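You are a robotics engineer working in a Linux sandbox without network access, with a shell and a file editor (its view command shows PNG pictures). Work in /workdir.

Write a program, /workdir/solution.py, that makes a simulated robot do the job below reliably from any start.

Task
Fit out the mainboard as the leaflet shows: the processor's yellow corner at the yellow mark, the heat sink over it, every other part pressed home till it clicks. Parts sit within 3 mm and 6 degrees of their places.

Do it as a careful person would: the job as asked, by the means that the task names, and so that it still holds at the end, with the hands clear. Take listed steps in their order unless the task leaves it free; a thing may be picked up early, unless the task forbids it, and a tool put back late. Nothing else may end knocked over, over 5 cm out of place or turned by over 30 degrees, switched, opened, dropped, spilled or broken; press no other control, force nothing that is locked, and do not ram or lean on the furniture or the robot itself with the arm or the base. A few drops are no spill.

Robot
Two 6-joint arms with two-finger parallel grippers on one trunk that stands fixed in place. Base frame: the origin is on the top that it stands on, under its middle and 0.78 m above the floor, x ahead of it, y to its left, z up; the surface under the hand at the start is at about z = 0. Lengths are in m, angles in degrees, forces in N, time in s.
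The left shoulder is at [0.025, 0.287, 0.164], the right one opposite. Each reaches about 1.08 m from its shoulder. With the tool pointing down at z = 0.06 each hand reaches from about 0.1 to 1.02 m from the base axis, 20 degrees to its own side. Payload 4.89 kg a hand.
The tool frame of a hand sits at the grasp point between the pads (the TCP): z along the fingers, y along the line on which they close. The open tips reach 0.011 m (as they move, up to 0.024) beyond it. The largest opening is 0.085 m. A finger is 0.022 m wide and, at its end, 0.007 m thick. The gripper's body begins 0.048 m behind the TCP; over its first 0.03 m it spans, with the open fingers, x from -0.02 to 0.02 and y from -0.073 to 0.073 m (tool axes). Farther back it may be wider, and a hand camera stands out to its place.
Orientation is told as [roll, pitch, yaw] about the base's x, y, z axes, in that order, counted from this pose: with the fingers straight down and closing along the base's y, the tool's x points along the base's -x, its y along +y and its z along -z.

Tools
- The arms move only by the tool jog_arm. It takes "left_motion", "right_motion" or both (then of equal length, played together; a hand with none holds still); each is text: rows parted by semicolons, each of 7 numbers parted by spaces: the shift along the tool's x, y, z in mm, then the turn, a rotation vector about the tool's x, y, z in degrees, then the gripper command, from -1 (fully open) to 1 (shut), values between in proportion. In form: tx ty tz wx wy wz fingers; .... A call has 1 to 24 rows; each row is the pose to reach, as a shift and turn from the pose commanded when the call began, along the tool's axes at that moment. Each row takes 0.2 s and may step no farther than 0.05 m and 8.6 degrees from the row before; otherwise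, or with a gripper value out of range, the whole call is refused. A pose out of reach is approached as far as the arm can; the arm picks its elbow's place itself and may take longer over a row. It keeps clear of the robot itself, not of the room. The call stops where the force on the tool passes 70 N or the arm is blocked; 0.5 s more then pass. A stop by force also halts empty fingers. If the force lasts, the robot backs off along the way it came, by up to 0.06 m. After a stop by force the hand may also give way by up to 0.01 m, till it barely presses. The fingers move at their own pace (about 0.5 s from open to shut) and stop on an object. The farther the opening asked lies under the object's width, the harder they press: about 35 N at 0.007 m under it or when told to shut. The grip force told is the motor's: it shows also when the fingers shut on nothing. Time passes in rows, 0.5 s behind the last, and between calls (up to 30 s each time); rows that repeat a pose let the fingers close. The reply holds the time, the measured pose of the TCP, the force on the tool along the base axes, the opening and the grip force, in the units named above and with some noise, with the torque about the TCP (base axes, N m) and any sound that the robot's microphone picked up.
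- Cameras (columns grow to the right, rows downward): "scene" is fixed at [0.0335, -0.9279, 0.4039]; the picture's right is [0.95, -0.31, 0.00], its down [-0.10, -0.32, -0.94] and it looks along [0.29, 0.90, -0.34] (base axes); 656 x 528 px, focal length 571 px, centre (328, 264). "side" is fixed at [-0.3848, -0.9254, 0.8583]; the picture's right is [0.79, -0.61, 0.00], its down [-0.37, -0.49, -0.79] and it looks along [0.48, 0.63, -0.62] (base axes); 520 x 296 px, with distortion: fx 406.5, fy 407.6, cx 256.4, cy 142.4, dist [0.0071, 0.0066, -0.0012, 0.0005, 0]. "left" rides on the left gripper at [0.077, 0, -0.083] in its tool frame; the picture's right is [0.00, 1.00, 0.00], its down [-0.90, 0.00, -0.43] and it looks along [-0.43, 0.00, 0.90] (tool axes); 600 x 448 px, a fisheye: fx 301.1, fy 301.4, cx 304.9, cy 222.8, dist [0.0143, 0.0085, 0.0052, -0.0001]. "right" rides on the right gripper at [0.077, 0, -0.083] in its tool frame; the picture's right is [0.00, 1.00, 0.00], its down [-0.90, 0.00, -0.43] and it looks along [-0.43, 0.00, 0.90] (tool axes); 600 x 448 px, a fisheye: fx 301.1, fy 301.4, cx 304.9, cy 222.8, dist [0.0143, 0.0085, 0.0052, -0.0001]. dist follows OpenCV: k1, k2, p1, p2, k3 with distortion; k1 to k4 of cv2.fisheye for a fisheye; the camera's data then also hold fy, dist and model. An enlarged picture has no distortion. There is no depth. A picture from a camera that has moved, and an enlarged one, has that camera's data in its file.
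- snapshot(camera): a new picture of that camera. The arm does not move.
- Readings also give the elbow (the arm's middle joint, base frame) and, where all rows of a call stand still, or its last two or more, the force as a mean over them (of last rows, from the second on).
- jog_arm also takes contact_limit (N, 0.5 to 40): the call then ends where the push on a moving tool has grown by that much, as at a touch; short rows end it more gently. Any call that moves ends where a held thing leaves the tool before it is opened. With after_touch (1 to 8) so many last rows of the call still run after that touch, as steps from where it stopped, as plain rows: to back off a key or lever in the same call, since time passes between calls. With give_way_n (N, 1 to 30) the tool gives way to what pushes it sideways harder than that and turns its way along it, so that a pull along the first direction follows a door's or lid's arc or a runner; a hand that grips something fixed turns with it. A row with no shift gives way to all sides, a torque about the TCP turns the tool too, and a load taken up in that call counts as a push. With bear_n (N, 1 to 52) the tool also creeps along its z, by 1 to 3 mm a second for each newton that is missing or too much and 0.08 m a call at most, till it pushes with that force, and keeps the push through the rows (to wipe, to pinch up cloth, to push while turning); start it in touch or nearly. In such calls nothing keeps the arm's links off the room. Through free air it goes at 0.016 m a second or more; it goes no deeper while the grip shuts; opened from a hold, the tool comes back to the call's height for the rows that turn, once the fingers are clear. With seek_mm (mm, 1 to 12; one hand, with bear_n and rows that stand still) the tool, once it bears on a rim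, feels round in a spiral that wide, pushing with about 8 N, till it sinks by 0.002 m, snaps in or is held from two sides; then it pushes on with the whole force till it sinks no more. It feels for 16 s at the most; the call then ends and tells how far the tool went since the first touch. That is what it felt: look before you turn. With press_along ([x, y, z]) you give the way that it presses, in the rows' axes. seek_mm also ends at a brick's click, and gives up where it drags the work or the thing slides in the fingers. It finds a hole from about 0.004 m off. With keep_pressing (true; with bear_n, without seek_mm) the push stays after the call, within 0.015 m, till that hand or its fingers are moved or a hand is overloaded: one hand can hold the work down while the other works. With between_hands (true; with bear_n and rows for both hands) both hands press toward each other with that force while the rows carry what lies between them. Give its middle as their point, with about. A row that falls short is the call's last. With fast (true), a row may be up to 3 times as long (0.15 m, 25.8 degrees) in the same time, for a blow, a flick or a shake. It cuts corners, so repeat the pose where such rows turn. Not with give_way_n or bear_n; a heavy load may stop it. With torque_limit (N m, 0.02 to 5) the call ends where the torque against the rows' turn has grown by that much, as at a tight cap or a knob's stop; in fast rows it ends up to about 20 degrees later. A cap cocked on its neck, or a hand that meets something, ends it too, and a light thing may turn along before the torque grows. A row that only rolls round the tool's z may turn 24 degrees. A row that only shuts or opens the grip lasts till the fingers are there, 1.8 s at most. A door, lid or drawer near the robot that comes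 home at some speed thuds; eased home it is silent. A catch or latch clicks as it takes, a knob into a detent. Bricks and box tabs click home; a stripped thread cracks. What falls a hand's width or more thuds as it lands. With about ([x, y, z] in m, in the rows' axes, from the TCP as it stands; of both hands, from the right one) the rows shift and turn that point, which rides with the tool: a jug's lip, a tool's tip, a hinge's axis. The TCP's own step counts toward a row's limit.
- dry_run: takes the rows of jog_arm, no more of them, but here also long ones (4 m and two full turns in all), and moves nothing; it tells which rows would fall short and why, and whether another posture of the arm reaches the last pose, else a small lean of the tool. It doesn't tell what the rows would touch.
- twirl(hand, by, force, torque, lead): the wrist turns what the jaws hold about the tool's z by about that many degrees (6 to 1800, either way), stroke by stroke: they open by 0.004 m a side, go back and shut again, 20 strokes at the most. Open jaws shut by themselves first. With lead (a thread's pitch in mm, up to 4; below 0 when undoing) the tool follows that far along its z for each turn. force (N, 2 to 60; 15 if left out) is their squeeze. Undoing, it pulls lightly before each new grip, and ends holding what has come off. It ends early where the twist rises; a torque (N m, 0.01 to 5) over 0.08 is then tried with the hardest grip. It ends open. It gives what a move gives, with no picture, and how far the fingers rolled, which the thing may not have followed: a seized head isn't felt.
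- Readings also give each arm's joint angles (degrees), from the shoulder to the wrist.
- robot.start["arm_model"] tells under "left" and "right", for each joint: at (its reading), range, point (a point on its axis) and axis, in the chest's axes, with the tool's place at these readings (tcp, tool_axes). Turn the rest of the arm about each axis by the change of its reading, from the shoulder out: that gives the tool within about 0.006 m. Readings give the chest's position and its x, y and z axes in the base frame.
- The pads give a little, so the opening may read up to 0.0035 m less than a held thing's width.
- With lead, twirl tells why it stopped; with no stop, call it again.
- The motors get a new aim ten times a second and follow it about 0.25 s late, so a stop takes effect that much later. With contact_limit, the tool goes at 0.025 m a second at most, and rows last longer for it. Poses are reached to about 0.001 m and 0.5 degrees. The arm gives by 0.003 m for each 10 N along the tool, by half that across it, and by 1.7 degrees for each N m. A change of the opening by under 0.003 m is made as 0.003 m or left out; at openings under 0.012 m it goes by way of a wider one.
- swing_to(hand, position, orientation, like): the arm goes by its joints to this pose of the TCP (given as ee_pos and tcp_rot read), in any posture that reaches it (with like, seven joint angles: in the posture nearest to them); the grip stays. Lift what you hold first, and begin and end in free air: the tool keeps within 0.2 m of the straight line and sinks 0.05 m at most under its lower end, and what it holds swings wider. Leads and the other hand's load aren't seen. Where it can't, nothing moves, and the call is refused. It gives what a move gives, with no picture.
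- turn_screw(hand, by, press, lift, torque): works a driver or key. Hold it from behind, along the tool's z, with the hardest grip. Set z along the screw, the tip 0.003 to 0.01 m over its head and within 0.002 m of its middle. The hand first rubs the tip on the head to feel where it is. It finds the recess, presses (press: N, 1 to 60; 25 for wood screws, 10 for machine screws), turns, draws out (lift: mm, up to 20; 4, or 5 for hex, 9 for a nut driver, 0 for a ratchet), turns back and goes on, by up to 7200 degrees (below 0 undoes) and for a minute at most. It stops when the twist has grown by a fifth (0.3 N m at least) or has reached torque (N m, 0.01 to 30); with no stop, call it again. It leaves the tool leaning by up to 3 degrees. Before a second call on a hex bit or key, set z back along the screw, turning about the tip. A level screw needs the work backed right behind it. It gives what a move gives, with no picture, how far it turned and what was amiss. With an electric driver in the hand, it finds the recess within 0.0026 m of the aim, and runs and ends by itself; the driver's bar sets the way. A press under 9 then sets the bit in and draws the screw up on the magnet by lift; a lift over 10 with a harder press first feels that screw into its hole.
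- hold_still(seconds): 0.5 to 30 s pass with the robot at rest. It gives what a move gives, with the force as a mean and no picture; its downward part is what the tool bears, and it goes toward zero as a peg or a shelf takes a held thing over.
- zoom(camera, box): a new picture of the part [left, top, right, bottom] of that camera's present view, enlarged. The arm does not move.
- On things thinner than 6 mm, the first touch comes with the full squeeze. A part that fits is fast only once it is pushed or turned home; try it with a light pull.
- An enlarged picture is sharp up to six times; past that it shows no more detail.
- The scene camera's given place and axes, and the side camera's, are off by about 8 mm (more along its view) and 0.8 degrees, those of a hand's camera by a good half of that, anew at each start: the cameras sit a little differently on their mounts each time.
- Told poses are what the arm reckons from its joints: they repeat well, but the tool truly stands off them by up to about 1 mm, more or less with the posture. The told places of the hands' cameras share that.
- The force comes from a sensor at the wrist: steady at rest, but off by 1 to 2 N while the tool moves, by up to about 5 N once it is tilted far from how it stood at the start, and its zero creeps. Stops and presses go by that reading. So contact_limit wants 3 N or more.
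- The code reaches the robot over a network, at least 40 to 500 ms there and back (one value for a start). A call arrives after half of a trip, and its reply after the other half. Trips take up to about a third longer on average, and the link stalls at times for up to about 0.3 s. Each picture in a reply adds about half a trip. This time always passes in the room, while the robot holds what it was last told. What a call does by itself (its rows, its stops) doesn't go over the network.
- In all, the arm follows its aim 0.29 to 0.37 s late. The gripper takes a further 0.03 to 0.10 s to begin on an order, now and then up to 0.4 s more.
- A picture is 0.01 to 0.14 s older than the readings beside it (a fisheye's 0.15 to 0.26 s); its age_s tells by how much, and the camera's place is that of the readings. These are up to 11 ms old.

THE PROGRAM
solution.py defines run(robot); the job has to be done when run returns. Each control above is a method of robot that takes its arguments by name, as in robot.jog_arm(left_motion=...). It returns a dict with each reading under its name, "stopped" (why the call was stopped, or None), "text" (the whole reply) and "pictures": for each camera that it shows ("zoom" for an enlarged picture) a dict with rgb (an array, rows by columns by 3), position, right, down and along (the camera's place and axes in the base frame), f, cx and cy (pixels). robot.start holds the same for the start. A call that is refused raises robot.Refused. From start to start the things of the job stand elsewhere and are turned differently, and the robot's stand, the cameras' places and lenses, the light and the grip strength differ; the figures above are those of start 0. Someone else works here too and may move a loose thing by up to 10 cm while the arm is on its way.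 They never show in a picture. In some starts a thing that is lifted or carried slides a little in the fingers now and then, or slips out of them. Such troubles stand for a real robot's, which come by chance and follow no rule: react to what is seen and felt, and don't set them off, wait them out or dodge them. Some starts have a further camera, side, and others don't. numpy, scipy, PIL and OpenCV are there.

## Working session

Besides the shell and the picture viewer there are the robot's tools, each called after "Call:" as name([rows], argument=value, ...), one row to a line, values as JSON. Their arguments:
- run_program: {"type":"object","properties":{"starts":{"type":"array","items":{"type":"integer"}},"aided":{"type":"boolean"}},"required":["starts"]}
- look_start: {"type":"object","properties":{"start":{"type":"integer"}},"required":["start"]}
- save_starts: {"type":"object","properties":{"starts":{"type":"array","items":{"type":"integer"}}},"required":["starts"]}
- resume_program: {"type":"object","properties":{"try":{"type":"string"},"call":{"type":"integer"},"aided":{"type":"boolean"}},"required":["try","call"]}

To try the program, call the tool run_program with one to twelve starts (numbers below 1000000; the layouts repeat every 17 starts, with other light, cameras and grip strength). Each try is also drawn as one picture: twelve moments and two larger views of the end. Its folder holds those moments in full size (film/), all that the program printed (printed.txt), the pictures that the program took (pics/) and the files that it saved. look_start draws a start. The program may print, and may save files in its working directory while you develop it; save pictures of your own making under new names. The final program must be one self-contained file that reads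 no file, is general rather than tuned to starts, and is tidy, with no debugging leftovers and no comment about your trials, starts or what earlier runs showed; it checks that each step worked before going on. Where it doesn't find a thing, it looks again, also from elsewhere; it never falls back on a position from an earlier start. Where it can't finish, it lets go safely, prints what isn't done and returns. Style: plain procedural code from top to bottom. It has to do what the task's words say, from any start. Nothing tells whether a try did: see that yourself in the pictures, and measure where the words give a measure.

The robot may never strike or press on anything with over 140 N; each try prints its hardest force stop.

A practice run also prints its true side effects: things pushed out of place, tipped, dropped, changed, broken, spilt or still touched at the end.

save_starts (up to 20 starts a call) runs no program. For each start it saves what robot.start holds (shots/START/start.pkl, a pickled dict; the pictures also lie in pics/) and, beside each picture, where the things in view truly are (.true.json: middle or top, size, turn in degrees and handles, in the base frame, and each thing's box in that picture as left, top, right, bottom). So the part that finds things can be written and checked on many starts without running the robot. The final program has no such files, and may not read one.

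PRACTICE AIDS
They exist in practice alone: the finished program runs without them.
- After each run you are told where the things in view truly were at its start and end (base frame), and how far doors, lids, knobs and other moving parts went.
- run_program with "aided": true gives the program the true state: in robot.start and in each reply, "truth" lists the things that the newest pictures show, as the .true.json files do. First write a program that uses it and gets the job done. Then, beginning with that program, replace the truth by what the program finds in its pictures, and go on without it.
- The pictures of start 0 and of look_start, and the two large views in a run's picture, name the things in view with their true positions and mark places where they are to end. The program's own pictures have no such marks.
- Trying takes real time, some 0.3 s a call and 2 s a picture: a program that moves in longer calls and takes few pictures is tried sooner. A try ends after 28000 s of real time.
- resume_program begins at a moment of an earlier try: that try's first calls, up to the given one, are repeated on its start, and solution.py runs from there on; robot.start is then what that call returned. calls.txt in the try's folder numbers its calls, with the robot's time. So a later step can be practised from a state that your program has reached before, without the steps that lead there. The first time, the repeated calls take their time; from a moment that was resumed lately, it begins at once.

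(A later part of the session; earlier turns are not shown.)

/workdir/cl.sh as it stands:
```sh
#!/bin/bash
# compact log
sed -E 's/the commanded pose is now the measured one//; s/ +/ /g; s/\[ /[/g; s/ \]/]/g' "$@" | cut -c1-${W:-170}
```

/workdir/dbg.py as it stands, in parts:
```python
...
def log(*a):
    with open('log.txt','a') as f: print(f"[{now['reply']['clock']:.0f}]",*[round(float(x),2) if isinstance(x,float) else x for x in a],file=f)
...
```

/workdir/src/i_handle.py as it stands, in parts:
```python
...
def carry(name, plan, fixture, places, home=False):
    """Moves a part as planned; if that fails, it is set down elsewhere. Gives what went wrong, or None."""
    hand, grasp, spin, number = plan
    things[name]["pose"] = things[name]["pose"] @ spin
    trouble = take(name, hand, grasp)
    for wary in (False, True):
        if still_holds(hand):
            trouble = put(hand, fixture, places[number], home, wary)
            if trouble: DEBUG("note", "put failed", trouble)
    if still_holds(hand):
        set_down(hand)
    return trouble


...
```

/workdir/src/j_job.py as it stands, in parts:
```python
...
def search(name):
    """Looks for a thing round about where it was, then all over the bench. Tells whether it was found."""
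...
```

```bash
cd /workdir && cat src/b_fit.py && cat lib.py && cat t31.py
```

```text
# ---------------------------------------------------------------- pictures and fitting shapes to them


def project(view, points):
    q = apply(inverse(view["pose"]), points)
    flat = q[..., :2] / np.maximum(q[..., 2:], 1e-6)
    if "dist" in view:
        r = np.hypot(q[..., 0], q[..., 1])[..., None] + 1e-9
        theta = np.arctan2(r, q[..., 2:])
        flat = q[..., :2] / r * theta * np.polyval([*view["dist"][::-1], 1], theta ** 2)
    return flat * view["f"] + view["centre"]


def rays(view, pixels):
    """Directions, in the base frame, of the rays through these pixels of an enlarged picture."""
    flat = (np.asarray(pixels, float) - view["centre"]) / view["f"]
    return unit(np.concatenate([flat, np.ones(flat.shape[:-1] + (1,))], axis=-1)) @ view["pose"][:3, :3].T


def on_level(view, pixels, z):
    eye, ray = view["pose"][:3, 3], rays(view, pixels)
    return eye + ray * (z - eye[2]) / ray[..., 2:]


def in_picture(view, pixels, margin=3):
    rows, columns = view["rgb"].shape[:2]
    return (pixels >= margin).all(axis=-1) & (pixels[..., 0] < columns - margin) & (pixels[..., 1] < rows - margin)


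def sample(image, pixels):
    grid = pixels.reshape(pixels.shape[0], -1, 2).astype(np.float32)
    values = cv2.remap(image, grid, None, cv2.INTER_LINEAR, borderMode=cv2.BORDER_REPLICATE)
    return values.reshape(pixels.shape[:-1] + image.shape[2:])


def edge_image(view):
    """The picture on a scale on which edges between dark faces count too."""
    if "edges" not in view:
        view["edges"] = np.sqrt(cv2.GaussianBlur(view["rgb"].astype(np.float32), (0, 0), 0.9) + 8)
    return view["edges"]


def visible_edges(shape, pose, view):
    """Numbers of the shape's edge points that this picture shows."""
    eye = view["pose"][:3, 3]
    to_eye = unit(apply(inverse(pose), eye) - shape["points"])
    facing1, facing2 = (np.sum(shape[n] * to_eye, axis=1) for n in ("n1", "n2"))
    crease = (np.sum(shape["n1"] * shape["n2"], axis=1) < 0.8) & (facing1 > 0) & (facing2 > 0) & ("outline" not in view)
    chosen = np.flatnonzero((crease | (facing1 * facing2 < 0)) & (np.abs(np.sum(shape["along"] * to_eye, axis=1)) < 0.97))
    chosen = chosen[in_picture(view, project(view, apply(pose, shape["points"][chosen])))]
    lifted = apply(pose, shape["points"][chosen] + 0.06 * unit(shape["n1"] + shape["n2"])[chosen])
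    return chosen[~(hidden(shape, pose, lifted, eye) | behind(view["covers"], lifted, eye))]


def edges_on(shape, pose, view):
    """The edges that this picture shows on a shape, lettering and all, as a shape in the same frame."""
    image, back = edge_image(view), inverse(pose)
    pixels = np.argwhere(cv2.Canny((15 * image).astype(np.uint8), 14, 24, L2gradient=True))[::3]
    slope = np.sum((cv2.Sobel(image, -1, 1, 0) + 1j * cv2.Sobel(image, -1, 0, 1))[*pixels.T] ** 2, axis=1)
    along = np.c_[-np.sin(np.angle(slope) / 2), np.cos(np.angle(slope) / 2)]
    eye, (ways, beside) = apply(back, view["pose"][:3, 3]), (rays(view, pixels[:, ::-1] + s * along) @ pose[:3, :3] for s in (0, 1))
    depth = np.min([entry_depth(planes - [0, 0, 0, 0.7], eye, ways) for planes in shape["planes"]], axis=0)
    chosen = np.flatnonzero(depth < np.inf)
    points = eye + ways[chosen] * depth[chosen, None]
    shown = ~behind(grown(view["covers"], 1), apply(pose, points), view["pose"][:3, 3])
    chosen = chosen[shown]
    return dict(points=points[shown], along=unit(beside - ways)[chosen], n1=-ways[chosen], n2=ways[chosen], planes=[])


def match_edges(shape, pose, view, chosen, reach):
    """Looks across each edge point, as far as reach, for the picture's edge.

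    Gives the normal of the plane through the eye and the edge found, and how clear that edge is (0 to 1).
    """
    points = apply(pose, shape["points"][chosen])
    at = project(view, points)
    along = unit(project(view, points + 0.1 * shape["along"][chosen] @ pose[:3, :3].T) - at)
    across = np.c_[-along[:, 1], along[:, 0]]
    span = max(2.5, reach * view["f"] / np.median(np.linalg.norm(points - view["pose"][:3, 3], axis=1)))
    offsets = np.arange(-np.ceil(span) - 2, np.ceil(span) + 3)
    line = at[:, None] + offsets[:, None] * across[:, None]
    profile = sum(sample(edge_image(view), line + s * along[:, None]) for s in (-2, 0, 2)) / 3
    slope = np.linalg.norm(profile[:, 2:] - profile[:, :-2], axis=2) / 2
    before, middle, after = slope[:, :-2], slope[:, 1:-1], slope[:, 2:]
    clear = np.where((middle >= before) & (middle > after), middle ** 2 / (middle ** 2 + 0.2 ** 2), 0)
    best = np.argmax(clear * np.exp(-(offsets[2:-2] / span) ** 2), axis=1)
    before, middle, after, clear = (a[np.arange(len(best)), best] for a in (before, middle, after, clear))
    fraction = np.clip(np.nan_to_num((before - after) / (2 * (before - 2 * middle + after) - 1e-9)), -0.5, 0.5)
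    found = at + (offsets[2:-2][best] + fraction)[:, None] * across
    return unit(np.cross(rays(view, found), rays(view, found + along))), clear


def fit_edges(shape, pose, views, slack, reaches=(2.0, 1.2, 0.7, 0.5), axes=None):
    """Moves the shape till its edges lie on the pictures' edges.

    slack tells how far it may well be off: three shifts and three turns about the given axes (else its own).
    Gives the pose, and the share of its edges that the pictures bear out; those of a rare direction count for more.
    """
    axes = pose if axes is None else axes
    moved, score = np.zeros(6), 0.0
    stiffness = np.diag(1 / np.maximum(np.array(slack, float), 1e-3) ** 2)
    for reach in reaches:
        seen = []
        for view in views:
            chosen = visible_edges(shape, pose, view)
            if len(chosen) > 3:
                seen.append((chosen, *match_edges(shape, pose, view, chosen, reach),
                             np.tile(view["pose"][:3, 3], (len(chosen), 1))))
        if not seen:
            return pose, 0.0
        chosen, normals, clear, eyes = (np.concatenate(column) for column in zip(*seen))
        way = np.abs(shape["along"][chosen]).argmax(axis=1)
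        say = 1 / (np.bincount(way)[way] + 0.15 * len(way))
        say = clear * say / say.sum()
        for _ in range(5):
            points = apply(pose, shape["points"][chosen])
            miss = np.sum(normals * (points - eyes), axis=1)
            weight = say / (1 + (miss / (0.4 * reach)) ** 2) ** 2 * 300 * len(seen)
            local = normals @ axes[:3, :3]
            slopes = np.c_[local, np.radians(np.cross(apply(inverse(axes), points), local))]
            step = -np.linalg.solve(slopes.T @ (slopes * weight[:, None]) + stiffness,
                                    slopes.T @ (weight * miss) + stiffness @ moved)
            pose = axes @ from_step(step) @ inverse(axes) @ pose
            moved += step
        score = say @ np.exp(-(miss / (0.7 * reach)) ** 2)
    return pose, score
import glob,os,sys,json
for f in sorted(glob.glob('/workdir/src/*.py')): exec(compile(open(f).read(),f,'exec'))
exec(open('/workdir/dbg.py').read())
def DEBUG(*a):
    if VERB: print(*a)
VERB=True
def loadv(pat,M=None):
    vs=[]
    for f in sorted(glob.glob(pat)):
        v=pickle.load(open(f,'rb')); v['file']=f
        if 'jpg' in v: v['rgb']=np.ascontiguousarray(cv2.imdecode(v.pop('jpg'),1)[:,:,::-1])
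        v['told']=v['tool']@CAMERA
        if M is not None: v['pose']=v['tool']@M[v['hand']]
        vs.append(v)
    return vs
def sheet(ims,cols,out='/workdir/v/t.png',size=None):
    if size: ims=[cv2.resize(i,None,fx=size/max(i.shape),fy=size/max(i.shape),interpolation=cv2.INTER_AREA) for i in ims]
    H=max(i.shape[0] for i in ims); W=max(i.shape[1] for i in ims)
    ims=[np.pad(i,((0,H-i.shape[0]+2),(0,W-i.shape[1]+2),(0,0))) for i in ims]
    while len(ims)%cols: ims.append(np.zeros_like(ims[0]))
    cv2.imwrite(out,np.vstack([np.hstack(ims[i:i+cols]) for i in range(0,len(ims),cols)]))
def fit_params(gen,par,views,reaches=(2,1.5,1,.7,.5,.4),spacing=0.7,pervw=0.0):
    """gen(**par)-> list of pieces in the base frame"""
    names=list(par); x=np.array([par[k] for k in names],float); x0=x.copy(); I=np.eye(4)
    for reach in reaches:
        sh=make_shape(gen(**dict(zip(names,x))),spacing); seen=[]
        for k,v in enumerate(views):
            ch=visible_edges(sh,I,v)
            if len(ch)>3: seen.append((ch,*match_edges(sh,I,v,ch,reach),np.tile(v['pose'][:3,3],(len(ch),1))))
        ch,N,cl,E=(np.concatenate(c) for c in zip(*seen))
        def res(x):
            V=np.vstack(gen(**dict(zip(names,x)))); e=sh['ends'][ch]; P=V[e[:,0]]+sh['share'][ch]*(V[e[:,1]]-V[e[:,0]])
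            return np.r_[np.sum(N*(P-E),1)*np.sqrt(cl),(x-x0)*0.03]
        x=least_squares(res,x,loss='cauchy',f_scale=0.25*reach,max_nfev=8,bounds=(x0-50,x0+50)).x
    r=res(x)[:len(ch)]
    print({k:round(float(v),2) for k,v in zip(names,x)},'score %.2f'%np.mean(cl*np.exp(-(r/.35)**2)))
    return make_shape(gen(**dict(zip(names,x))),1.0)
def placed(pieces,x,y,z=0,yaw=0,T=None):
    M=shift(x,y,z)@turn(EZ,yaw)@(np.eye(4) if T is None else T); return [apply(M,p) for p in pieces]
def load_survey(s,run="013"):
    M=pickle.load(open(f'runs/{run}_start{s}/mount.pk','rb'))
    vs=loadv(f'runs/{run}_start{s}/sur_*.pkl',M)
    for v in vs: v['covers']=np.vstack([v['arms'],carried(v['tool'],finger_solids(v['opening'],v['opening']))])
    return vs
def mosaic(vs,low,high,z,pitch,how='median'):
    g=level_grid(low,high,z,pitch); out=[]
    for v in vs:
        px=project(v,g); ok=in_picture(v,px); ok&=sample(cmask(v),px/6)<.01
        im=sample(v['rgb'],px).astype('f4'); im[~ok]=np.nan; out.append(im)
    return np.nan_to_num(np.nanmedian(out,axis=0)).astype('u1')
def cmask(v):
    px=level_grid((0,0),(600,600),0,6)[...,:2].reshape(-1,2); eye=v['pose'][:3,3]; r=rays(v,px); r=r*(eye[2]/np.maximum(-r[:,2:],.2))
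    return behind(v['covers'],eye+r,eye).reshape(100,100).astype('f4')
def truth(s):
    out=[]
    for f in glob.glob(f'/workdir/shots/{s%17}/pics/*.true.json'):
        for t in json.load(open(f))['things']:
            if not any(t['name']==u['name'] and np.linalg.norm(np.subtract(t['centre'],u['centre']))<.004 for u in out): out.append(t)
    return out
def whynot(name):
    T=things[name]['pose']; k=things[name]['kind']; turns=np.array(HANDLING[k]['turns'])
    if HANDLING[k]['turns'] is SPINS: turns=turn(EZ,heading(T[2,:3]))@turns
    print(name,middle_of(name).round(0),'up',T[2,:3],'z',T[:3,2],'lowest %.1f'%apply(T,KINDS[k]['shape']['corners'])[:,2].min(),{n:round(float(g),1) for n in things if n!=name and (g:=gap(solids_of(name),solids_of(n),25))<25})
    for h in HANDS:
        ar=all_round(h,[name]); best=[]; known={}
        for g in HANDLING[k]['grasps']:
            if gap(carried(g["pose"], finger_solids(g["width"] + 2, g["width"] + 6)), KINDS[k]['solids'], 1) < 0.9: continue
            for n,t in enumerate(turns):
                if lean_costs((T@t)[None],g,62,0)[0]<9 and abs((T@t@g['pose'])[2,1])<.5:
                    tool=T@t@g['pose']; key=(n,g['way'])
                    if key not in known: known[key]=min(arm_room(h,p,ar) for p in (tool,tool@shift(z=-45)))
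                    best.append((min(known[key]/3,gap(carried(tool,finger_solids(g['width'],g['width']+4)),ar,4)-.5),round(known[key]),g['way'],n))
        best.sort(key=lambda b:-b[0]); print('   ',h,[(round(float(b[0]),1),*b[1:]) for b in best[:3]],'ways ok',sorted({b[2][1] for b in best if b[0]>0}))
def restore(run,pk,state=None):
    """State as at a saved picture."""
    exec(open('/workdir/mock.py').read(),globals())
    d=f'/workdir/runs/{run}'; v=loadv(f'{d}/{pk}*.pkl')[0]
    sts=[pickle.load(open(f,'rb')) for f in sorted(glob.glob(d+'/state*.pk'))]
    st=sts[state if state is not None else -1]
    things.clear(); things.update(v['things']); fitted.clear(); fitted.update(st['fitted']); mount.update(st['mount']); gains.update(st['gains'])
    s=int(run.split('start')[1])%17; m=Mock(pickle.load(open(f'/workdir/shots/{s}/start.pkl','rb')))
    now.update(robot=m,reply=m.start,hand=v['hand']); return v
exec(open('lib.py').read())
VERB=False
def tf(run,pk,st,name):
    restore(run,pk,st); vs=loadv(f'runs/{run}/{pk}*.pkl'); handled.add(name); dropped.add(name)
    c=middle_of(name); r=KINDS[NAMES[name]]['radius']
    def D(tag,*a):
        if tag=='find':
            for s,T in sorted(a[1],key=lambda x:-x[0])[:5]: print('   %.2f'%s,apply(T,KINDS[NAMES[name]]['middle']).round(1),T[:3,2])
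            lv=[(s,T) for s,T in a[1] if abs(T[2,2])>.9999]; s,T=max(lv,key=lambda x:x[0]); print('   level %.2f'%s,apply(T,KINDS[NAMES[name]]['middle']).round(1))
    globals()['DEBUG']=D
    ok=find(name,vs,c-1.5*r-25,c+1.5*r+25); settle(name); T=things[name]['pose']
    print(run,pk,ok,middle_of(name).round(1),'up',T[:3,2],'x',T[:3,0])
    return [overlay(v,[(KINDS[NAMES[name]]['shape'],T)]) for v in vs[:2]]
if __name__=='__main__':
    ims=tf('034_start77','066_close',4,'coin cell')+tf('034_start77','059_close',4,'coin cell')+tf('034_start77','064_close',4,'coin cell')
    sheet(ims,2,size=520)
```

```bash
cd /workdir && cat > st1.py <<'E'
import re,glob,sys,collections,numpy as np
S=collections.defaultdict(list)
for f in sorted(glob.glob('runs/03[0-8]_start*/log.txt')):
    cur=None; seq=[]
    for l in open(f):
        m=re.search(r'== PLAN (.+?) (left|right) .* to (\S+( heat sink)?) ',l)
        if m:
            if cur and seq: S[cur].append((f[5:17],seq))
            cur=(re.sub(r' \d$','',m[1]),m[3]); seq=[]
        m=re.match(r'\[\d+\] (touch|light|sought|pressed) .*?w \S+ (.*?)\[([^\[\]]*)\]\s*$',l)
        if m and cur:
            v=[float(x) for x in m[3].split()]
            seq.append((m[1][0]+('!' if 'heard' in m[2] else ''),v[2],round(np.hypot(v[0],v[1]),1)))
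        if 'put failed' in l or 'TROUBLE' in l: seq.append(('X',0,0))
    if cur and seq: S[cur].append((f[5:17],seq))
for k in sorted(S):
    if k[1]=='None': continue
    print('##',k,len(S[k]))
    pat=collections.defaultdict(list)
    for f,seq in S[k]: pat[' '.join(s[0] for s in seq)].append((f,seq))
    for p,L in sorted(pat.items(),key=lambda x:-len(x[1])):
        A=np.array([[s[1] for s in seq] for f,seq in L])
        if set(p.split())=={'X'}: continue
        print('  ',p,len(L),' | '.join('%.1f/%.1f/%.1f'%tuple(np.percentile(A[:,i],(0,50,100))) if len(L)>1 else '%.1f'%A[0,i] for i in range(A.shape[1])),L[0][0] if len(L)<3 else '')
E
python3 st1.py | cut -c1-170
```

```text
## ('beeper', 'board') 42
   t l p! 41 1.1/1.9/2.6 | 0.8/1.8/2.4 | -6.0/-2.9/0.9 
   t l p 1 3.1 | 3.1 | -4.3 038_start102
## ('beeper', 'tray') 51
   t 35 -1.0/0.0/0.9 
   t l 6 1.1/1.7/3.5 | -0.8/1.1/2.0 
## ('blue card', 'board') 58
   t 32 -0.7/0.9/3.4 
   t l 2 6.6/6.7/6.7 | 1.6/1.9/2.3 031_start35/
## ('blue card', 'holder') 1
   t l s 1 8.2 | 7.7 | -0.7 031_start34/
## ('chipset heat sink', 'board') 47
   t l p! 39 1.1/1.5/2.9 | 0.8/1.2/2.1 | -2.9/-1.1/0.6 
   t p! 4 0.9/0.9/1.0 | -2.3/-1.2/-0.2 
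   t l s X t l s X t X 2 4.1/4.5/5.0 | 3.3/3.5/3.8 | 3.4/3.7/4.0 | 0.0/0.0/0.0 | 5.3/5.8/6.4 | 3.4/4.8/6.3 | 3.0/3.3/3.6 | 0.0/0.0/0.0 | 1.6/1.9/2.1 | 0.0/0.0/0.0 034_sta
## ('coin cell', 'board') 87
   t 70 -0.1/1.8/4.7 
## ('coin cell', 'tray') 29
   t 9 -0.8/-0.2/0.5 
## ('fan', 'round heat sink') 36
   t l p! 23 1.0/1.3/3.5 | 0.7/1.0/1.6 | -1.1/-0.3/0.4 
   t p! 9 0.6/0.8/1.0 | -0.9/-0.5/-0.1 
   t p! t t 1 0.9 | -0.5 | -0.4 | 0.8 031_start43/
   t l p! t t 1 3.5 | 1.2 | -0.1 | -1.0 | -0.2 033_start60/
   t l! 1 3.2 | -0.6 034_start62/
## ('memory stick', 'board') 165
   t l p! 139 4.6/5.7/8.4 | 3.6/4.9/5.9 | -2.3/-0.6/0.5 
   t l s p! 3 6.7/7.2/8.0 | 6.2/6.5/7.1 | 4.6/4.7/4.9 | -0.1/0.0/0.6 
   t l p 3 6.1/6.7/6.8 | 3.3/4.3/4.4 | -9.5/-8.9/-8.8 
   X X t l 2 0.0/0.0/0.0 | 0.0/0.0/0.0 | 6.0/6.2/6.3 | -0.5/-0.5/-0.5 031_start39/
   t l s X t l p! 2 9.2/10.1/10.9 | 8.7/9.8/10.8 | 6.5/7.9/9.3 | 0.0/0.0/0.0 | 4.0/5.1/6.2 | 3.0/4.2/5.3 | -1.9/-1.4/-0.8 034_start55/
   t l p! t l 1 5.6 | 5.4 | 0.2 | 3.9 | 3.2 034_start52/
## ('processor', 'board') 50
   t 33 -0.7/0.0/0.8 
   t l 10 1.0/1.4/2.0 | -0.6/-0.3/1.7 
   t l s 3 2.5/2.5/3.0 | 2.4/2.4/3.0 | 0.0/0.3/1.4 
## ('processor', 'tray') 2
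   t 2 0.1/0.5/0.8 037_start2/l
## ('push pin', 'round heat sink') 143
   t l p! 143 4.4/5.6/9.1 | 3.2/4.5/7.0 | -5.3/-2.8/-0.3 
## ('push pin', 'tray') 162
   t 134 -0.9/0.1/0.9 
   t l 9 1.1/6.7/7.5 | 0.6/1.0/7.2 
   t l s X t l s X t l s t X 1 8.4 | 11.4 | 14.5 | 0.0 | 17.9 | 20.5 | 22.3 | 0.0 | 20.5 | 23.7 | 25.7 | -0.2 | 0.0 031_start43/
## ('regulator heat sink', 'board') 90
   t l p! 73 1.0/1.6/3.7 | 0.4/1.2/2.9 | -9.4/-0.3/0.8 
   t p! 7 0.6/0.9/0.9 | -1.3/-0.5/-0.3 
   t l s p! 2 3.3/3.3/3.4 | 3.1/3.1/3.1 | 0.9/1.0/1.1 | -2.5/-1.3/-0.1 033_start44/
   t l! 1 3.0 | 0.1 031_start38/
   t l s! 1 3.7 | 3.5 | 0.1 033_start50/
   t l p 1 3.0 | 2.7 | -1.8 034_start64/
   t! l 1 1.1 | 0.0 034_start76/
## ('round heat sink', 'board') 38
   t 31 0.0/0.4/0.9 
   t l 5 1.1/1.3/10.7 | 0.0/0.6/0.9 
   t l s 1 11.8 | 11.6 | -0.4 038_start100
## ('yellow card', 'board') 37
   t 32 -0.6/0.8/5.5 
   t l 3 6.2/6.2/6.4 | 0.7/0.7/3.6 
```

```bash
cd /workdir && awk '/PLAN chipset/{f=1} /PLAN coin/{f=0} f' runs/038_start100/log.txt | ./cl.sh | head -70; echo; awk '/^\[6[4-9][0-9]\]|^\[[78][0-9][0-9]\]|^\[9[0-1][0-9]\]/' runs/038_start104/log.txt | W=260 ./cl.sh | head -40
```

```text
[496] == PLAN chipset heat sink left (0, 0, 0) cost 1.09 to board [-115. -80. 14. 0. 0. 0.] cpu 85
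[516] 050_pre_chipset moved [-0.4 -1. 0.1 0. 0.1 -0.5] score 0.91 TRUE- [0.6 0.2 -0.1] tilt 0
[522] down [209.7 -405.3 30.7] F [-0.5 0. 0.3] w 48.5 
[523] shut [209.7 -405.3 30.9] F [-0.4 0.1 0.4] w 34.0 
[526] lifted [209.6 -405.4 55.9] F [-0.2 0.4 -1.] w 34.0 
[531] 052_seat_board moved [0.8 0.1 -0.1 -0. -0. -0.] score 0.36
[531] note slid [-0.1 -0. -0.1 0. 1. -0.] 0.62 2980
[531] 053_hand_chipset moved [-0. 0. 0. 1.1 0. 0.] score 0.56 TRUE- [-0.8 0.6 -1.5] tilt 0 before TRUE- [-0.8 0.7 -1.5] tilt 0
[538] touch [280.4 -79.2 49.5] F [-0.4 -1.6 -0.7] w 34.0 touch [-0. -0.6 5. -0.2 0. 0.]
[540] press [280.6 -79.2 47.8] F [-1. -1.3 7.7] w 34.0 
[540] light [280.6 -79.2 47.8] F [-1. -1.3 7.7] w 34.0 [0.2 -0.6 3.3 -0.2 -0.1 0.]
[545] press [279.3 -80.4 47.9] F [0.9 0.4 1.] w 34.0 stopped in row 5 (left hand): it sank and bears again, or is held from two sides; 
[545] sought [279.3 -80.4 47.9] F [0.9 0.4 1.] w 34.0 stopped in row 5 (left hand): it sank and bears again, or is held from two sides; [-0.6 -1.7 3.4 -0. -0.9 0.3]
[545] TEXT: left joints allow a turn about the tool's z of: [130.0, -210.0] | the left tool went since the first touch: [-0.0014, -0.0014, 0.0003] | stopped in row 5 (lef
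[547] note put failed doesn't go in
[549] 054_seat_board moved [-0.2 -0.1 0. 0. 0. 0.] score 0.38
[572] note slid [-0.2 -0.1 -0.1 0.6 -0. 0.6] 0.52 2980
[572] 055_hand_chipset moved [-0.1 -0.2 0.1 -0. 0.6 -0.6] score 0.52 TRUE- [-0.7 0.6 -2.1] tilt 1 before TRUE- [-0.8 0.4 -2.] tilt 1
[586] touch [279.5 -78.5 50.9] F [0.1 0.2 1.] w 34.0 touch [-0.7 0.2 6.4 0.2 0.2 0.3]
[588] press [279.5 -78.6 50.8] F [-1.4 2.6 7.8] w 34.0 
[588] light [279.5 -78.6 50.8] F [-1.4 2.6 7.8] w 34.0 [-0.8 0.2 6.3 0.3 0.5 0.2]
[601] press [280.9 -80.4 47.5] F [-1.5 -1. 2.] w 34.0 stopped in row 5 (left hand): it sank and bears again, or is held from two sides; 
[601] sought [280.9 -80.4 47.5] F [-1.5 -1. 2.] w 34.0 stopped in row 5 (left hand): it sank and bears again, or is held from two sides; [0.7 -2.2 3. -0.7 0.3 -0.6]
[601] TEXT: left joints allow a turn about the tool's z of: [130.0, -210.0] | the left tool went since the first touch: [0.001, -0.0018, -0.0028] | stopped in row 5 (left
[603] note put failed doesn't go in
[603] note setting down None [160. 45. 0.]
[607] note slid [0. 0. 0.1 -0. 0.8 -0.1] 0.61 2980
[607] 056_hand_chipset moved [0. 0.1 -0.1 0.8 -0. 0.1] score 0.57 TRUE- [-0.1 0.9 -1.3] tilt 1 before TRUE- [-0.1 1. -1.5] tilt 1
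[613] touch [160.1 45.9 32.4] F [-0.6 -0.1 1.2] w 34.0 touch [0.1 -0.1 1.6 -0.1 0.1 0.1]
[614] open [160. 45.9 32.3] F [-0.8 -0.1 0.3] w 44.1 
[616] note TROUBLE chipset heat sink doesn't go in
[624] 057_close_chipset 2 [1.19, 1.04, 1.03] at [160.3 45.2 9.] up [-0. 0. 1.] x [-1. -0.01 -0.] TRUE- [-0.3 0.8 0.] tilt 0
[624] == PLAN chipset heat sink left (0, 0, 1) cost 1.09 to board [-115. -80. 14. 0. 0. 180.] cpu 105
[630] 058_pre_chipset moved [-0.1 -0.5 -0. -0.1 -0. -0.] score 0.88 TRUE- [-0.3 1.3 0.] tilt 0
[635] down [160.7 44.9 30.5] F [-0.3 -0.6 -0.3] w 48.5 
[636] shut [160.7 44.9 30.6] F [-0.3 -0.4 0.4] w 34.0 
[639] lifted [160.3 45. 55.7] F [-0.4 0.3 -0.1] w 34.0 
[642] 060_seat_board moved [0.1 -0.1 0.1 0. 0. -0.] score 0.34
[642] note slid [0. -0. 0. 0. 0.1 -0.] 0.9 3293
[642] 061_hand_chipset moved [-0. 0.1 -0.4 -0.3 0. 0.] score 0.78 TRUE- [-0.3 1.3 0.2] tilt 0 before TRUE- [-0.3 1.3 -0.2] tilt 0
[650] touch [280.1 -80.2 46.2] F [-0.3 0.1 1.] w 34.0 touch [0.2 0.9 1.4 0.3 0.1 0.]
[652] press [280.2 -80.2 46.] F [-0.9 -0.2 9.7] w 34.0 
[652] light [280.2 -80.2 46.] F [-0.9 -0.2 9.7] w 34.0 [0.1 0.8 1.2 0.1 0.1 0.]
[654] press [280. -80.6 43.] F [-1.5 -1.5 27.9] w 34.0 heard: snap 
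[654] pressed [280. -80.6 43.] F [-1.5 -1.5 27.9] w 34.0 heard: snap [0.2 1.4 -1.8 0.5 0.2 0.]
[656] open [280. -80.6 43.] F [0.1 0.2 0.4] w 38.8 
[658] note mending left [2.14 -0.79 12.19 0.2 0.5 0.]
[666] 062_seated_chipset moved [0.2 0.5 2.1 0.3 0.3 -0.2] score 0.86 TRUE- [-0.3 0.3 -0.1] tilt 0
[666] note offset [-0.02 -0.82 0.34 -0.29 0.09 -0.2]
[666] note DONE chipset heat sink
[681] 063_close_coincell 2 [1.77, 1.77, 1.75] at [280.3 -280.3 16.4] up [0. 0. 1.] x [0.98 -0.2 -0.] TRUE- [-0.3 0.3 0.6] tilt 0

[644] down [380.3 -365.7 41.4] F [1.1 0. -0.7] w 28.4 
[645] shut [380.3 -365.7 41.6] F [0.8 0.2 -0.7] w 13.6 
[647] lifted [380.1 -365.5 66.2] F [0.1 0.1 -0.5] w 13.6 
[647] note load 0.1
[653] 072_seat_board moved [0.2 -0.2 -0. 0. 0. 0.] score 0.62
[653] note slid [-0. 0. -0. 0. -0. -0.] 0.49 2311
[653] 073_hand_beeper moved [-0. -0. 0.1 0.1 0. 0.] score 0.68 TRUE- [0.6 -0.5 -1.1] tilt 0 before TRUE- [0.6 -0.5 -1.] tilt 0
[660] touch [304.7 -45.6 47.8] F [-0.7 -0.2 0.5] w 13.6 touch [-0.3 0.5 1.9 -0. 0.2 -0.]
[661] press [304.9 -45.9 47.7] F [-2.6 0.4 8.3] w 13.6 
[661] light [304.9 -45.9 47.7] F [-2.6 0.4 8.3] w 13.6 [-0.1 0.7 1.8 -0. 0.4 -0.]
[663] press [304.4 -46.2 44.1] F [-4.3 0.6 27.5] w 13.6 heard: snap 
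[663] pressed [304.4 -46.2 44.1] F [-4.3 0.6 27.5] w 13.6 heard: snap [0.1 0.3 -1.8 0.2 0.6 -0.]
[665] open [304.4 -46.2 44.1] F [-0.5 -0.4 -0.2] w 23.2 
[667] note mending right [1.44 1.28 10.68 0.1 0.5 0.1]
[674] 074_seated_beeper moved [-0.1 0.5 2.3 -0.2 0.3 0.] score 0.86 TRUE- [-0.3 -0.4 -0.7] tilt 0
[674] note offset [0.17 0.38 0.43 0.43 0.14 0.]
[674] note DONE beeper
[686] 075_close_stick1 2 [1.47, 1.47, 1.47] at [198.1 268.5 26.] up [0. 0. 1.] x [0.98 0.22 -0.] TRUE- [-0.1 -0.5 -0.] tilt 0
[686] == PLAN memory stick 1 left (1, 15, 0) cost 1.12 to board [-5. -66. 14. 0. 0. 0.] cpu 107
[686] disagrees left [172. 222. 127.] -> [205. 270. 57.] 11 hort: row 11 (row 11: the arm would meet the robot's body; short by 0.011 m and 0.0 degrees; no clear posture reaches the last pose from here; it does with the tool turned by [-3
[692] disagrees left [172. 222. 127.] -> [205. 270. 57.] 11 hort: row 11 (row 11: the arm would meet the robot's body; short by 0.011 m and 0.0 degrees; no clear posture reaches the last pose from here; it does with the tool turned by [-3
[692] note TROUBLE memory stick 1 no way there
[699] 076_close_stick2 2 [1.59, 1.59, 1.59] at [215.9 189.2 26.1] up [-0. 0. 1.] x [0.98 0.22 0.] TRUE- [-0.9 -0.2 -0.1] tilt 0
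[699] == PLAN memory stick 2 left (1, 0, 0) cost 0.89 to board [-5. -66. 14. 0. 0. 0.] cpu 108
[702] 077_pre_stick2 moved [0. -0. -0. -0. 0.2 0.1] score 0.67 TRUE- [-0.9 -0.2 -0.] tilt 0
[706] down [215.7 189.1 54.3] F [-0.4 0. 0.3] w 15.2 
[708] shut [215.6 189.1 54.4] F [-0.3 0.2 0.7] w 5.2 
[710] lifted [215.8 189.2 79.4] F [-0.5 -0.1 -0.8] w 5.2 
[710] note load 1.2
[715] 079_seat_board moved [0.3 -0.1 -0.1 0. 0. -0.] score 0.51
[715] note slid [0.1 0. -0.1 0. 0.1 -0.] 0.72 247
[715] 080_hand_stick2 moved [-0.2 0. 0.2 -0. 0.5 0.] score 0.51 TRUE- [-0. 0.2 0.] tilt 0 before TRUE- [-0.3 0.2 0.2] tilt 0
[720] touch [390.1 -66.2 65.9] F [0.1 -0.2 0.3] w 5.2 touch [-0.1 -0. 5.6 0.1 0.1 -0.3]
[722] press [390.1 -66.3 65.5] F [-1.9 1.3 7.5] w 5.2 
[722] light [390.1 -66.3 65.5] F [-1.9 1.3 7.5] w 5.2 [0. -0. 5.2 0.2 0. -0.2]
[723] press [390.4 -66.1 60.2] F [-4.8 1.2 32.4] w 5.2 heard: snap 
[723] pressed [390.4 -66.1 60.2] F [-4.8 1.2 32.4] w 5.2 heard: snap [0.4 -0.2 -0.1 -0.2 -0.1 -0.2]
[726] open [390.4 -66.1 60.2] F [-0.1 -0.3 0.3] w 14.9 
[727] note mending left [1.58 1.24 13.78 0. 0. 0.]
[734] 081_seated_stick2 moved [0.5 -0.1 -0.5 -0.1 0.1 0.1] score 0.68 TRUE- [-1.3 0.2 0.5] tilt 0
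```

```bash
cd /workdir && cat src/e_move.py && sed -n 1,251p src/c_arm.py
```

```text
# ---------------------------------------------------------------- getting about

LOW_THINGS = np.array([solid(-150, 1200, -1500, 1200, -50, 30)])  # where things may lie that haven't been seen
ASIDE, BEHIND = np.array([-60, -18, 95, 77, 90]), np.array([-162, 5, 65, 70, 90])  # postures of a waiting arm


def arm_room(hand, tool, around):
    """By how much the arm keeps clear of these solids, of itself and of its joints' ends; below 0 where it doesn't."""
    q = joints_for(hand, tool)
    if q is None:
        return -99.0
    links, body = arm_at(hand, q)[1], carried(tool, HAND_BODY)
    outer = np.vstack([body, carried(tool, finger_solids(WIDEST, WIDEST)), links[4:]])
    return min(gap(body, around) - 5, gap(grown(links[2:], link_room), around), gap(body, links[3:5]) - 5,
               gap(outer, np.vstack([links[:2], FOOT])) - OWN_ROOM, 2 * np.abs(q[:, None] - JOINT_RANGE).min() - 8)


def working_end(hand):
    """The fingers and what they hold, as solids in the tool's frame."""
    fingers = finger_solids(*sorted((opening_of(hand), max(opening_of(hand), opening_asked[hand]))))
    loads = [held[hand], *riders.items()] if held[hand] else []
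    return np.vstack([fingers] + [carried(pose, KINDS[things[name]["kind"]]["solids"]) for name, pose in loads])


def sweep(hand, start, goal, straight):
    """Poses from start to goal along which the joints turn evenly: on a straight line, or round the arm's base."""
    first, last = joints_for(hand, start), joints_for(hand, goal)
    if first is None or last is None:
        return None
    base = apply(MIRROR[hand], SHOULDER)
    a, b = start[:3, 3] - base, goal[:3, 3] - base
    poses = []
    for share in np.linspace(0, 1, 61):
        pose = arm_at(hand, first + share * (last - first))[0]
        way = a + share * (b - a)
        if not straight:
            way[:2] = (pose[:3, 3] - base)[:2]
        pose[:3, 3] = base + way
        poses.append(pose)
    return poses


def paced(poses, stride):
    """Rows along this path that start and end gently."""
    steps = [to_step(inverse(a) @ b) for a, b in zip(poses, poses[1:])]
    run = np.cumsum([0] + [max(np.linalg.norm(s[:3]) / stride, np.linalg.norm(s[3:]) / 7.5) + 1e-9 for s in steps])
    marks = np.linspace(0, run[-1], int(run[-1]) + 2)[1:-1] if run[-1] < 2 else np.linspace(0.5, run[-1] - 0.5, int(run[-1]) + 1)
    places = np.interp(marks, run, np.arange(len(poses)))
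    return [between(poses[int(n)], poses[int(n) + 1], n % 1) for n in places] + [poses[-1]]


def path_is_clear(hand, poses, around):
    """The working end may begin and end close to things, but has to keep well clear of them on the way."""
    end = working_end(hand)
    own = np.vstack([around, LOW_THINGS])
    at_ends = [gap(carried(pose, end), own) for pose in (poses[0], poses[-1])]
    least = min(0.0, *(arm_room(hand, pose, around) - 0.5 for pose in (poses[0], poses[-1])))
    joints = [joints_for(hand, pose) for pose in poses]
    if any(q is None for q in joints) or np.abs(np.diff(joints, axis=0)).max() > 25:
        return False
    for pose, q in zip(poses, joints):
        if arm_room(hand, pose, around) < least:
            return False
        need = min(12, *(room - 0.5 + 0.3 * np.linalg.norm((pose - at)[:2, 3])
                         for room, at in zip(at_ends, (poses[0], poses[-1]))))
        if gap(carried(pose, end), np.vstack([own, arm_at(hand, q)[1][:2]])) < need:
            return False
    return True


def leg(hand, start, goal, around, before=()):
    """Rows that follow those before from one pose up, across and down to another, as low as is safe; else None."""
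    for height in (0, 70, 100, 140, 190, 260, 340, 420):
        if height == 0 or height > min(start[2, 3], goal[2, 3]):
            up, over = (shift(z=max(0, height - pose[2, 3])) @ pose for pose in (start, goal))
            for straight in (True, False):
                across = sweep(hand, up, over, straight)
                poses = [start, *line(start, up), *across[1:-1], over, *line(over, goal)] if across else None
                if poses and path_is_clear(hand, [start] + paced(poses, 15), around):
                    rows = [*before, *paced(poses, 30 if held[hand] else 45)]
                    if robot_agrees(hand, rows):
                        return rows
    return None


def route(hand, goal):
    """Rows that lead the tool to the goal, if need be by way of a posture with the arm drawn in."""
    other = arm_solids(OTHER[hand], joints_of(OTHER[hand]), working_end(OTHER[hand]))
    start, around = aim_of(hand), np.vstack([standing_about(), grown(other, OWN_ROOM)])
    if arm_room(hand, goal, around) < -3:
        return None
    rows, last = leg(hand, start, goal, around), joints_for(hand, goal)
    for swing, wrist in ((10, last[5]), (last[0], last[5]), (-30, joints_of(hand)[5]), (35, 0)):
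        if rows is None:
            via = arm_at(hand, [swing, -18, 103, 85, 90, wrist])[0]
            first = leg(hand, start, via, around)
            rows = first and leg(hand, via, goal, around, first)
    return rows


def is_across(hand, pose):
    """Whether this is well on the other arm's side."""
    return (MIRROR[hand] @ pose)[1, 3] > 200


def is_parked(hand, posture):
    return np.abs(joints_of(hand)[:5] - posture).max() < 6


def park(hand, posture):
    """Swings an arm out of the other one's way."""
    if not (held[hand] or is_parked(hand, BEHIND) or is_parked(hand, posture)):
        jog(hand, route(hand, arm_at(hand, [*posture, np.clip(joints_of(hand)[5], -90, 90)])[0]) or [])


def travel(hand, goal, onward=()):
    """Takes the tool through free air to a goal from which it can go on to these poses. Gives why it didn't, or None."""
    if now.get("hand") != hand or is_across(hand, goal):
        park(OTHER[hand], BEHIND if is_across(hand, goal) else ASIDE)
        now["hand"] = hand
    for _ in range(2):
        rows = route(hand, goal)
        if rows and (not onward or robot_agrees(hand, [*rows, *onward])):
            return jog(hand, rows)
        if is_parked(OTHER[hand], BEHIND):
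            break
        park(OTHER[hand], BEHIND)
    return "no way there"


def other_arm(hand):
    """The other arm as solids: as it stands if it holds something, else as far out of this hand's way as it gets."""
    if held[OTHER[hand]]:
        return arm_solids(OTHER[hand], joints_of(OTHER[hand]), finger_solids(*[grip_width[OTHER[hand]]] * 2))
    return arm_at(OTHER[hand], [*BEHIND, 0])[1]


def all_round(hand, but=()):
    """All that this hand has to keep clear of."""
    return np.vstack([standing_about(but), grown(other_arm(hand), OWN_ROOM)])


# ---------------------------------------------------------------- solids, to keep things clear of each other
# A solid is a box, rounded out by a radius, in one row: middle, three axes, half sizes, radius.


def solid(x0, x1, y0, y1, z0, z1, radius=0.0):
    low, high = np.array([x0, y0, z0], float), np.array([x1, y1, z1], float)
    return np.r_[(low + high) / 2, np.eye(3).ravel(), np.abs(high - low) / 2, radius]


def post(x, y, length, width, top, foot=0.0):
    return solid(x - length / 2, x + length / 2, y - width / 2, y + width / 2, foot, top)


def rod(a, b, radius):
    axes = frame(a, np.array([0.6, 0.7, 0.4]), b - a)[:3, :3].T
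    return np.r_[(a + b) / 2, axes.ravel(), 0, 0, np.linalg.norm(b - a) / 2, radius]


def carried(pose, solids):
    solids = np.array(solids, float).reshape(-1, 16)
    solids[:, :3] = apply(pose, solids[:, :3])
    solids[:, 3:12] = (solids[:, 3:12].reshape(-1, 3, 3) @ pose[:3, :3].T).reshape(-1, 9)
    return solids


def grown(solids, by):
    return solids + by * np.eye(16)[15]


def extents(solids):
    """How far each solid reaches from its middle along x, y and z."""
    return np.einsum("nij,ni->nj", np.abs(solids[:, 3:12].reshape(-1, 3, 3)), solids[:, 12:15]) + solids[:, 15:]


def gap(first, second, enough=30.0):
    """The least distance between two sets of solids (rather too small than too large), up to enough."""
    apart = second[None, :, :3] - first[:, None, :3]
    i, j = np.nonzero((np.abs(apart) - extents(first)[:, None] - extents(second)[None] < enough).all(axis=2))
    if len(i) == 0:
        return enough
    a, b, apart = first[i], second[j], apart[i, j]
    axes_a, axes_b = a[:, 3:12].reshape(-1, 3, 3), b[:, 3:12].reshape(-1, 3, 3)
    own = np.concatenate([axes_a, axes_b], axis=1)
    lines = np.concatenate([own, np.cross(axes_a[:, :, None], axes_b[:, None]).reshape(-1, 9, 3), apart[:, None],
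                            apart[:, None] - own * (own @ apart[:, :, None])], axis=1)
    lines = unit(lines + 1e-7)
    widths = np.abs(lines @ own.transpose(0, 2, 1)) @ np.c_[a[:, 12:15], b[:, 12:15]][:, :, None]
    spaces = (np.abs(lines @ apart[:, :, None]) - widths)[:, :, 0].max(axis=1) - a[:, 15] - b[:, 15]
    return min(enough, spaces.min())


def behind(solids, points, eye):
    """Which of these points the solids hide from the eye."""
    if len(solids) == 0 or len(points) == 0:
        return np.zeros(len(points), bool)
    sight = rod(eye, points.mean(axis=0), np.linalg.norm(points - points.mean(axis=0), axis=1).max())
    nearest = np.clip((solids[:, :3] - sight[:3]) @ sight[9:12], -sight[14], sight[14])[:, None] * sight[9:12] + sight[:3]
    solids = solids[np.linalg.norm(solids[:, :3] - nearest, axis=1) < np.linalg.norm(solids[:, 12:], axis=1) * 1.5 + sight[15]]
    axes, half = solids[:, 3:12].reshape(-1, 3, 3), np.maximum(solids[:, 12:15] + 0.85 * solids[:, 15:] - 0.4, 0)
    origin = np.einsum("nij,nj->ni", axes, eye - solids[:, :3])
    way = ((points - eye) @ axes.reshape(-1, 3).T).reshape(len(points), -1, 3) + 1e-9
    middle, spread = -origin / way, half / np.abs(way)
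    enter, leave = (middle - spread).max(axis=2), (middle + spread).min(axis=2)
    return ((enter < leave) & (enter > 0) & (enter < 1)).any(axis=1)


# ---------------------------------------------------------------- the arms

HANDS = ("right", "left")
OTHER = dict(left="right", right="left")
MIRROR = dict(right=np.eye(4), left=np.diag([1.0, -1, 1, 1]))
SHOULDER = np.array([60.0, -420, 164])  # of the right arm; the left one is its mirror image
UPPER_ARM, FOREARM, WRIST_OFFSET, WRIST, TOOL_LENGTH = 426.2, 392.0, 134.0, 100.0, 242.1
JOINT_RANGE = np.array([[-165, 165], [-90, 107], [12, 158], [-60, 265], [22, 158], [-173, 173]])
DOWN = turn(EY, 180)
WIDEST = 85.0


def joints_for(hand, tool):
    """The joint angles for this pose of the tool, or None where it is out of reach."""
    tool = MIRROR[hand] @ tool
    x, z = tool[:3, 0], tool[:3, 2]
    wrist = tool[:3, 3] - TOOL_LENGTH * z - SHOULDER
    radius = np.hypot(wrist[0], wrist[1])
    if radius < WRIST_OFFSET + 25:
        return None
    q1 = np.arctan2(wrist[1], wrist[0]) - np.arcsin(WRIST_OFFSET / radius)
    out, side = np.array([np.cos(q1), np.sin(q1), 0]), np.array([-np.sin(q1), np.cos(q1), 0])
    back = unit(np.cross(side, z))
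    ahead, up = (wrist + WRIST * back) @ out, (wrist + WRIST * back)[2]
    bend = (ahead ** 2 + up ** 2 - UPPER_ARM ** 2 - FOREARM ** 2) / (2 * UPPER_ARM * FOREARM)
    if abs(bend) > 1:
        return None
    q3 = np.arccos(bend)
    q2 = np.arctan2(ahead, up) - np.arctan2(FOREARM * np.sin(q3), UPPER_ARM + FOREARM * bend)
    q = np.degrees([q1, q2, q3, q2 + q3 + np.arctan2(-back[2], -back @ out), np.arccos(np.clip(side @ z, -1, 1)),
                    np.arctan2(np.cross(back, x) @ z, back @ x)])
    q[0] = wrapped(q[0])
    return q if (q > JOINT_RANGE[:, 0]).all() and (q < JOINT_RANGE[:, 1]).all() else None


def arm_at(hand, q):
    """The tool's pose at these joint angles, and the links as solids, from the shoulder outward."""
    q1, q2, q3, q4, q5, q6 = np.radians(q)
    out, side = np.array([np.cos(q1), np.sin(q1), 0]), np.array([-np.sin(q1), np.cos(q1), 0])
    elbow = SHOULDER + UPPER_ARM * (np.sin(q2) * out + np.cos(q2) * EZ)
    joint = elbow + FOREARM * (np.sin(q2 + q3) * out + np.cos(q2 + q3) * EZ)
    back = -np.cos(q4 - q2 - q3) * out - np.sin(q4 - q2 - q3) * EZ
    wrist = joint + WRIST_OFFSET * side - WRIST * back
    z = np.cos(q5) * side + np.sin(q5) * np.cross(back, side)
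    x = np.cos(q6) * back + np.sin(q6) * np.cross(z, back)
    flip = np.diag(MIRROR[hand])[:3]
    links = [(SHOULDER, SHOULDER + 160 * side, 62), (SHOULDER + 138 * side, elbow + 138 * side, 52),
             (elbow, elbow + 160 * side, 62), (elbow, joint, 45),
             (joint - 15 * side, joint + WRIST_OFFSET * side, 44), (wrist + 125 * back, wrist, 44),
             (wrist - 25 * z, wrist + 70 * z, 44)]
    return (frame(flip * (wrist + TOOL_LENGTH * z), flip * x, flip * z),
            np.array([rod(flip * a, flip * b, radius) for a, b, radius in links]))


def tip_ahead(opening):
    """How far the finger tips reach beyond the TCP."""
    return np.sqrt(57.15 ** 2 - (opening / 2 - 6) ** 2) - 33.15


@cache
def finger_solids(narrow, wide):
    """The room that the fingers take, in the tool's frame, while they go from one opening to the other."""
    inner, outer, tip, root = narrow / 2, wide / 2, tip_ahead(narrow), tip_ahead(wide) - 37
    solids = []
    for side in (-1, 1):
        solids += [solid(-half, half, side * inner, side * (outer + thick), back, front) for half, thick, back, front in
                   ((11, 6.5, root, tip), (7.3, 13, root, tip - 5), (17, 31, root - 20, tip - 37))]
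        joint, knuckle = np.array([0, side * (outer + 24), root - 10]), np.array([0, side * (52 + wide / 7), -64 - wide / 4])
        solids += [*carried(frame(joint, EX, knuckle - joint), solid(-17, 17, -10, 10, 0, np.linalg.norm(knuckle - joint) + 9))]
    return np.array(solids)


HAND_BODY = np.array([solid(-21, 21, -46, 46, -92, -48), solid(-30, 30, -34, 34, -135, -85, 10),
                      solid(-56, -35, -25, 25, -120, -82), solid(38, 92, -20, 20, -122, -84, 4)])
FOOT = np.array([rod(SHOULDER * [1, s, 0], SHOULDER * [1, s, z], radius)
                 for s in (-1, 1) for z, radius in ((0.05, 78), (1.1, 63))])

OWN_ROOM = 10.0  # how far the robot keeps from itself, at the least

# ---------------------------------------------------------------- talking to the robot

now = dict(clicks=0)  # the robot, its newest reply, the hand at work, and how many clicks have been heard
commanded = {}  # by hand: the pose last commanded, and how many readings bear it out
opening_asked = dict(left=WIDEST, right=WIDEST)
held = dict(left=None, right=None)  # a thing's name, and its pose in the tool's frame
grip_width, grip_edges = {}, {}  # by hand: the opening on the thing held, and the edges that it showed then
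link_room = np.array([[14.0], [36], [30], [22], [18]])  # how far the links keep from things, from the elbow outward
riders = {}  # by name: the pose in the tool's frame of a thing that is stuck to the one held


def tool_of(hand):
    pose = shift(*np.array(now["reply"][hand + "_ee_pos"]) * 1000)
    pose[:3, :3] = Rotation.from_euler("xyz", now["reply"][hand + "_tcp_rot"], degrees=True).as_matrix()
    return pose @ DOWN


def joints_of(hand):
    return np.delete(np.array(now["reply"][hand + "_joint angles"], float), 2)


def opening_of(hand):
    return now["reply"][hand + "_width"] * 1000


def call(control, **arguments):
    """Uses one of the robot's controls, and counts the clicks that it hears. A pop is a click undone."""
    reply = getattr(now["robot"], control)(**arguments)
    sounds = " ".join(text for text in reply["text"].splitlines() if text.startswith("heard"))
    now["clicks"] += sounds.count("snap") - sounds.count("pop")
    return reply


def rows_text(hand, poses):
    """The rows for these poses. Their turns run on past half a circle without a jump."""
    rows, last = [], np.zeros(3)
    for pose in poses:
        step = to_step(inverse(aim_of(hand)) @ pose)
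        last = min((step[3:], step[3:] - 360 * unit(step[3:])), key=lambda turned: np.linalg.norm(turned - last))
        rows.append([*step[:3], *last, np.clip(1 - 2 * opening_asked[hand] / WIDEST, -1, 1)])
    return {hand + "_motion": "; ".join(" ".join(f"{number:.3f}" for number in row) for row in rows)}


def robot_agrees(hand, poses):
    """Asks the robot whether it would follow this path to its end."""
    some = [poses[n] for n in np.unique(np.linspace(0, len(poses) - 1, 24).round().astype(int))]
    try:
        return "fall short" not in call("dry_run", **rows_text(hand, some))["text"]
    except now["robot"].Refused:
        return True


def jog(hand, poses, opening=None, **options):
    """Leads the tool through these poses, a row each. Gives why it was stopped, or None.

    Rows count from the commanded pose. That isn't told, so it is reckoned along and drawn toward the readings.
    After a load on the arm it may be well off; a plain move that misses by a little is then made good.
    """
    if opening is not None:
        opening_asked[hand] = opening
    may_mend = not options
    while poses:
        aim, readings = commanded.get(hand, (tool_of(hand), 1))
        steps = [to_step(inverse(aim) @ pose) for pose in poses[:24]]
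        steps = steps[:next((n for n, step in enumerate(steps) if np.linalg.norm(step[3:]) > 160), 24)]
        now["reply"] = call("jog_arm", **rows_text(hand, poses[:len(steps)]), **options)
        aim, poses = poses[len(steps) - 1], poses[len(steps):]
        miss = to_step(inverse(aim) @ tool_of(hand))
        if now["reply"]["stopped"] or "bear_n" in options or np.abs(miss).max() > 2:
            commanded[hand] = tool_of(hand), 1
        elif np.abs(steps).max() > 1:
            commanded[hand] = between(aim, tool_of(hand), 1 / (readings + 1)), min(readings + 1, 4)
        missed_by = max(np.linalg.norm(miss[:3]), 2 * np.linalg.norm(miss[3:]))
        if "blocked" in (now["reply"]["stopped"] or ""):
            link_room[:] += 15
        may_mend = may_mend and np.linalg.norm(now["reply"][hand + "_wrist_force"]) < 10
        if now["reply"]["stopped"] or missed_by > (25 if may_mend else 6):
            return now["reply"]["stopped"] or "fell short"
        if missed_by > 6:
            DEBUG("note", "mending", hand, miss)
            poses, may_mend = line(tool_of(hand), aim, 15) + poses, False
    return None


def aim_of(hand):
    return commanded.get(hand, (tool_of(hand), 1))[0]


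def between(start, goal, share):
    return start @ from_step(to_step(inverse(start) @ goal) * share)


def line(start, goal, stride=40.0):
    step = to_step(inverse(start) @ goal)
    count = int(max(np.linalg.norm(step[:3]) / stride, np.linalg.norm(step[3:]) / 7)) + 1
    return [between(start, goal, (n + 1) / count) for n in range(count)]


def slide(hand, goal, stride=20.0, **options):
    return jog(hand, line(aim_of(hand), goal, stride), **options)


def set_fingers(hand, opening):
    return jog(hand, [aim_of(hand)], opening)
```

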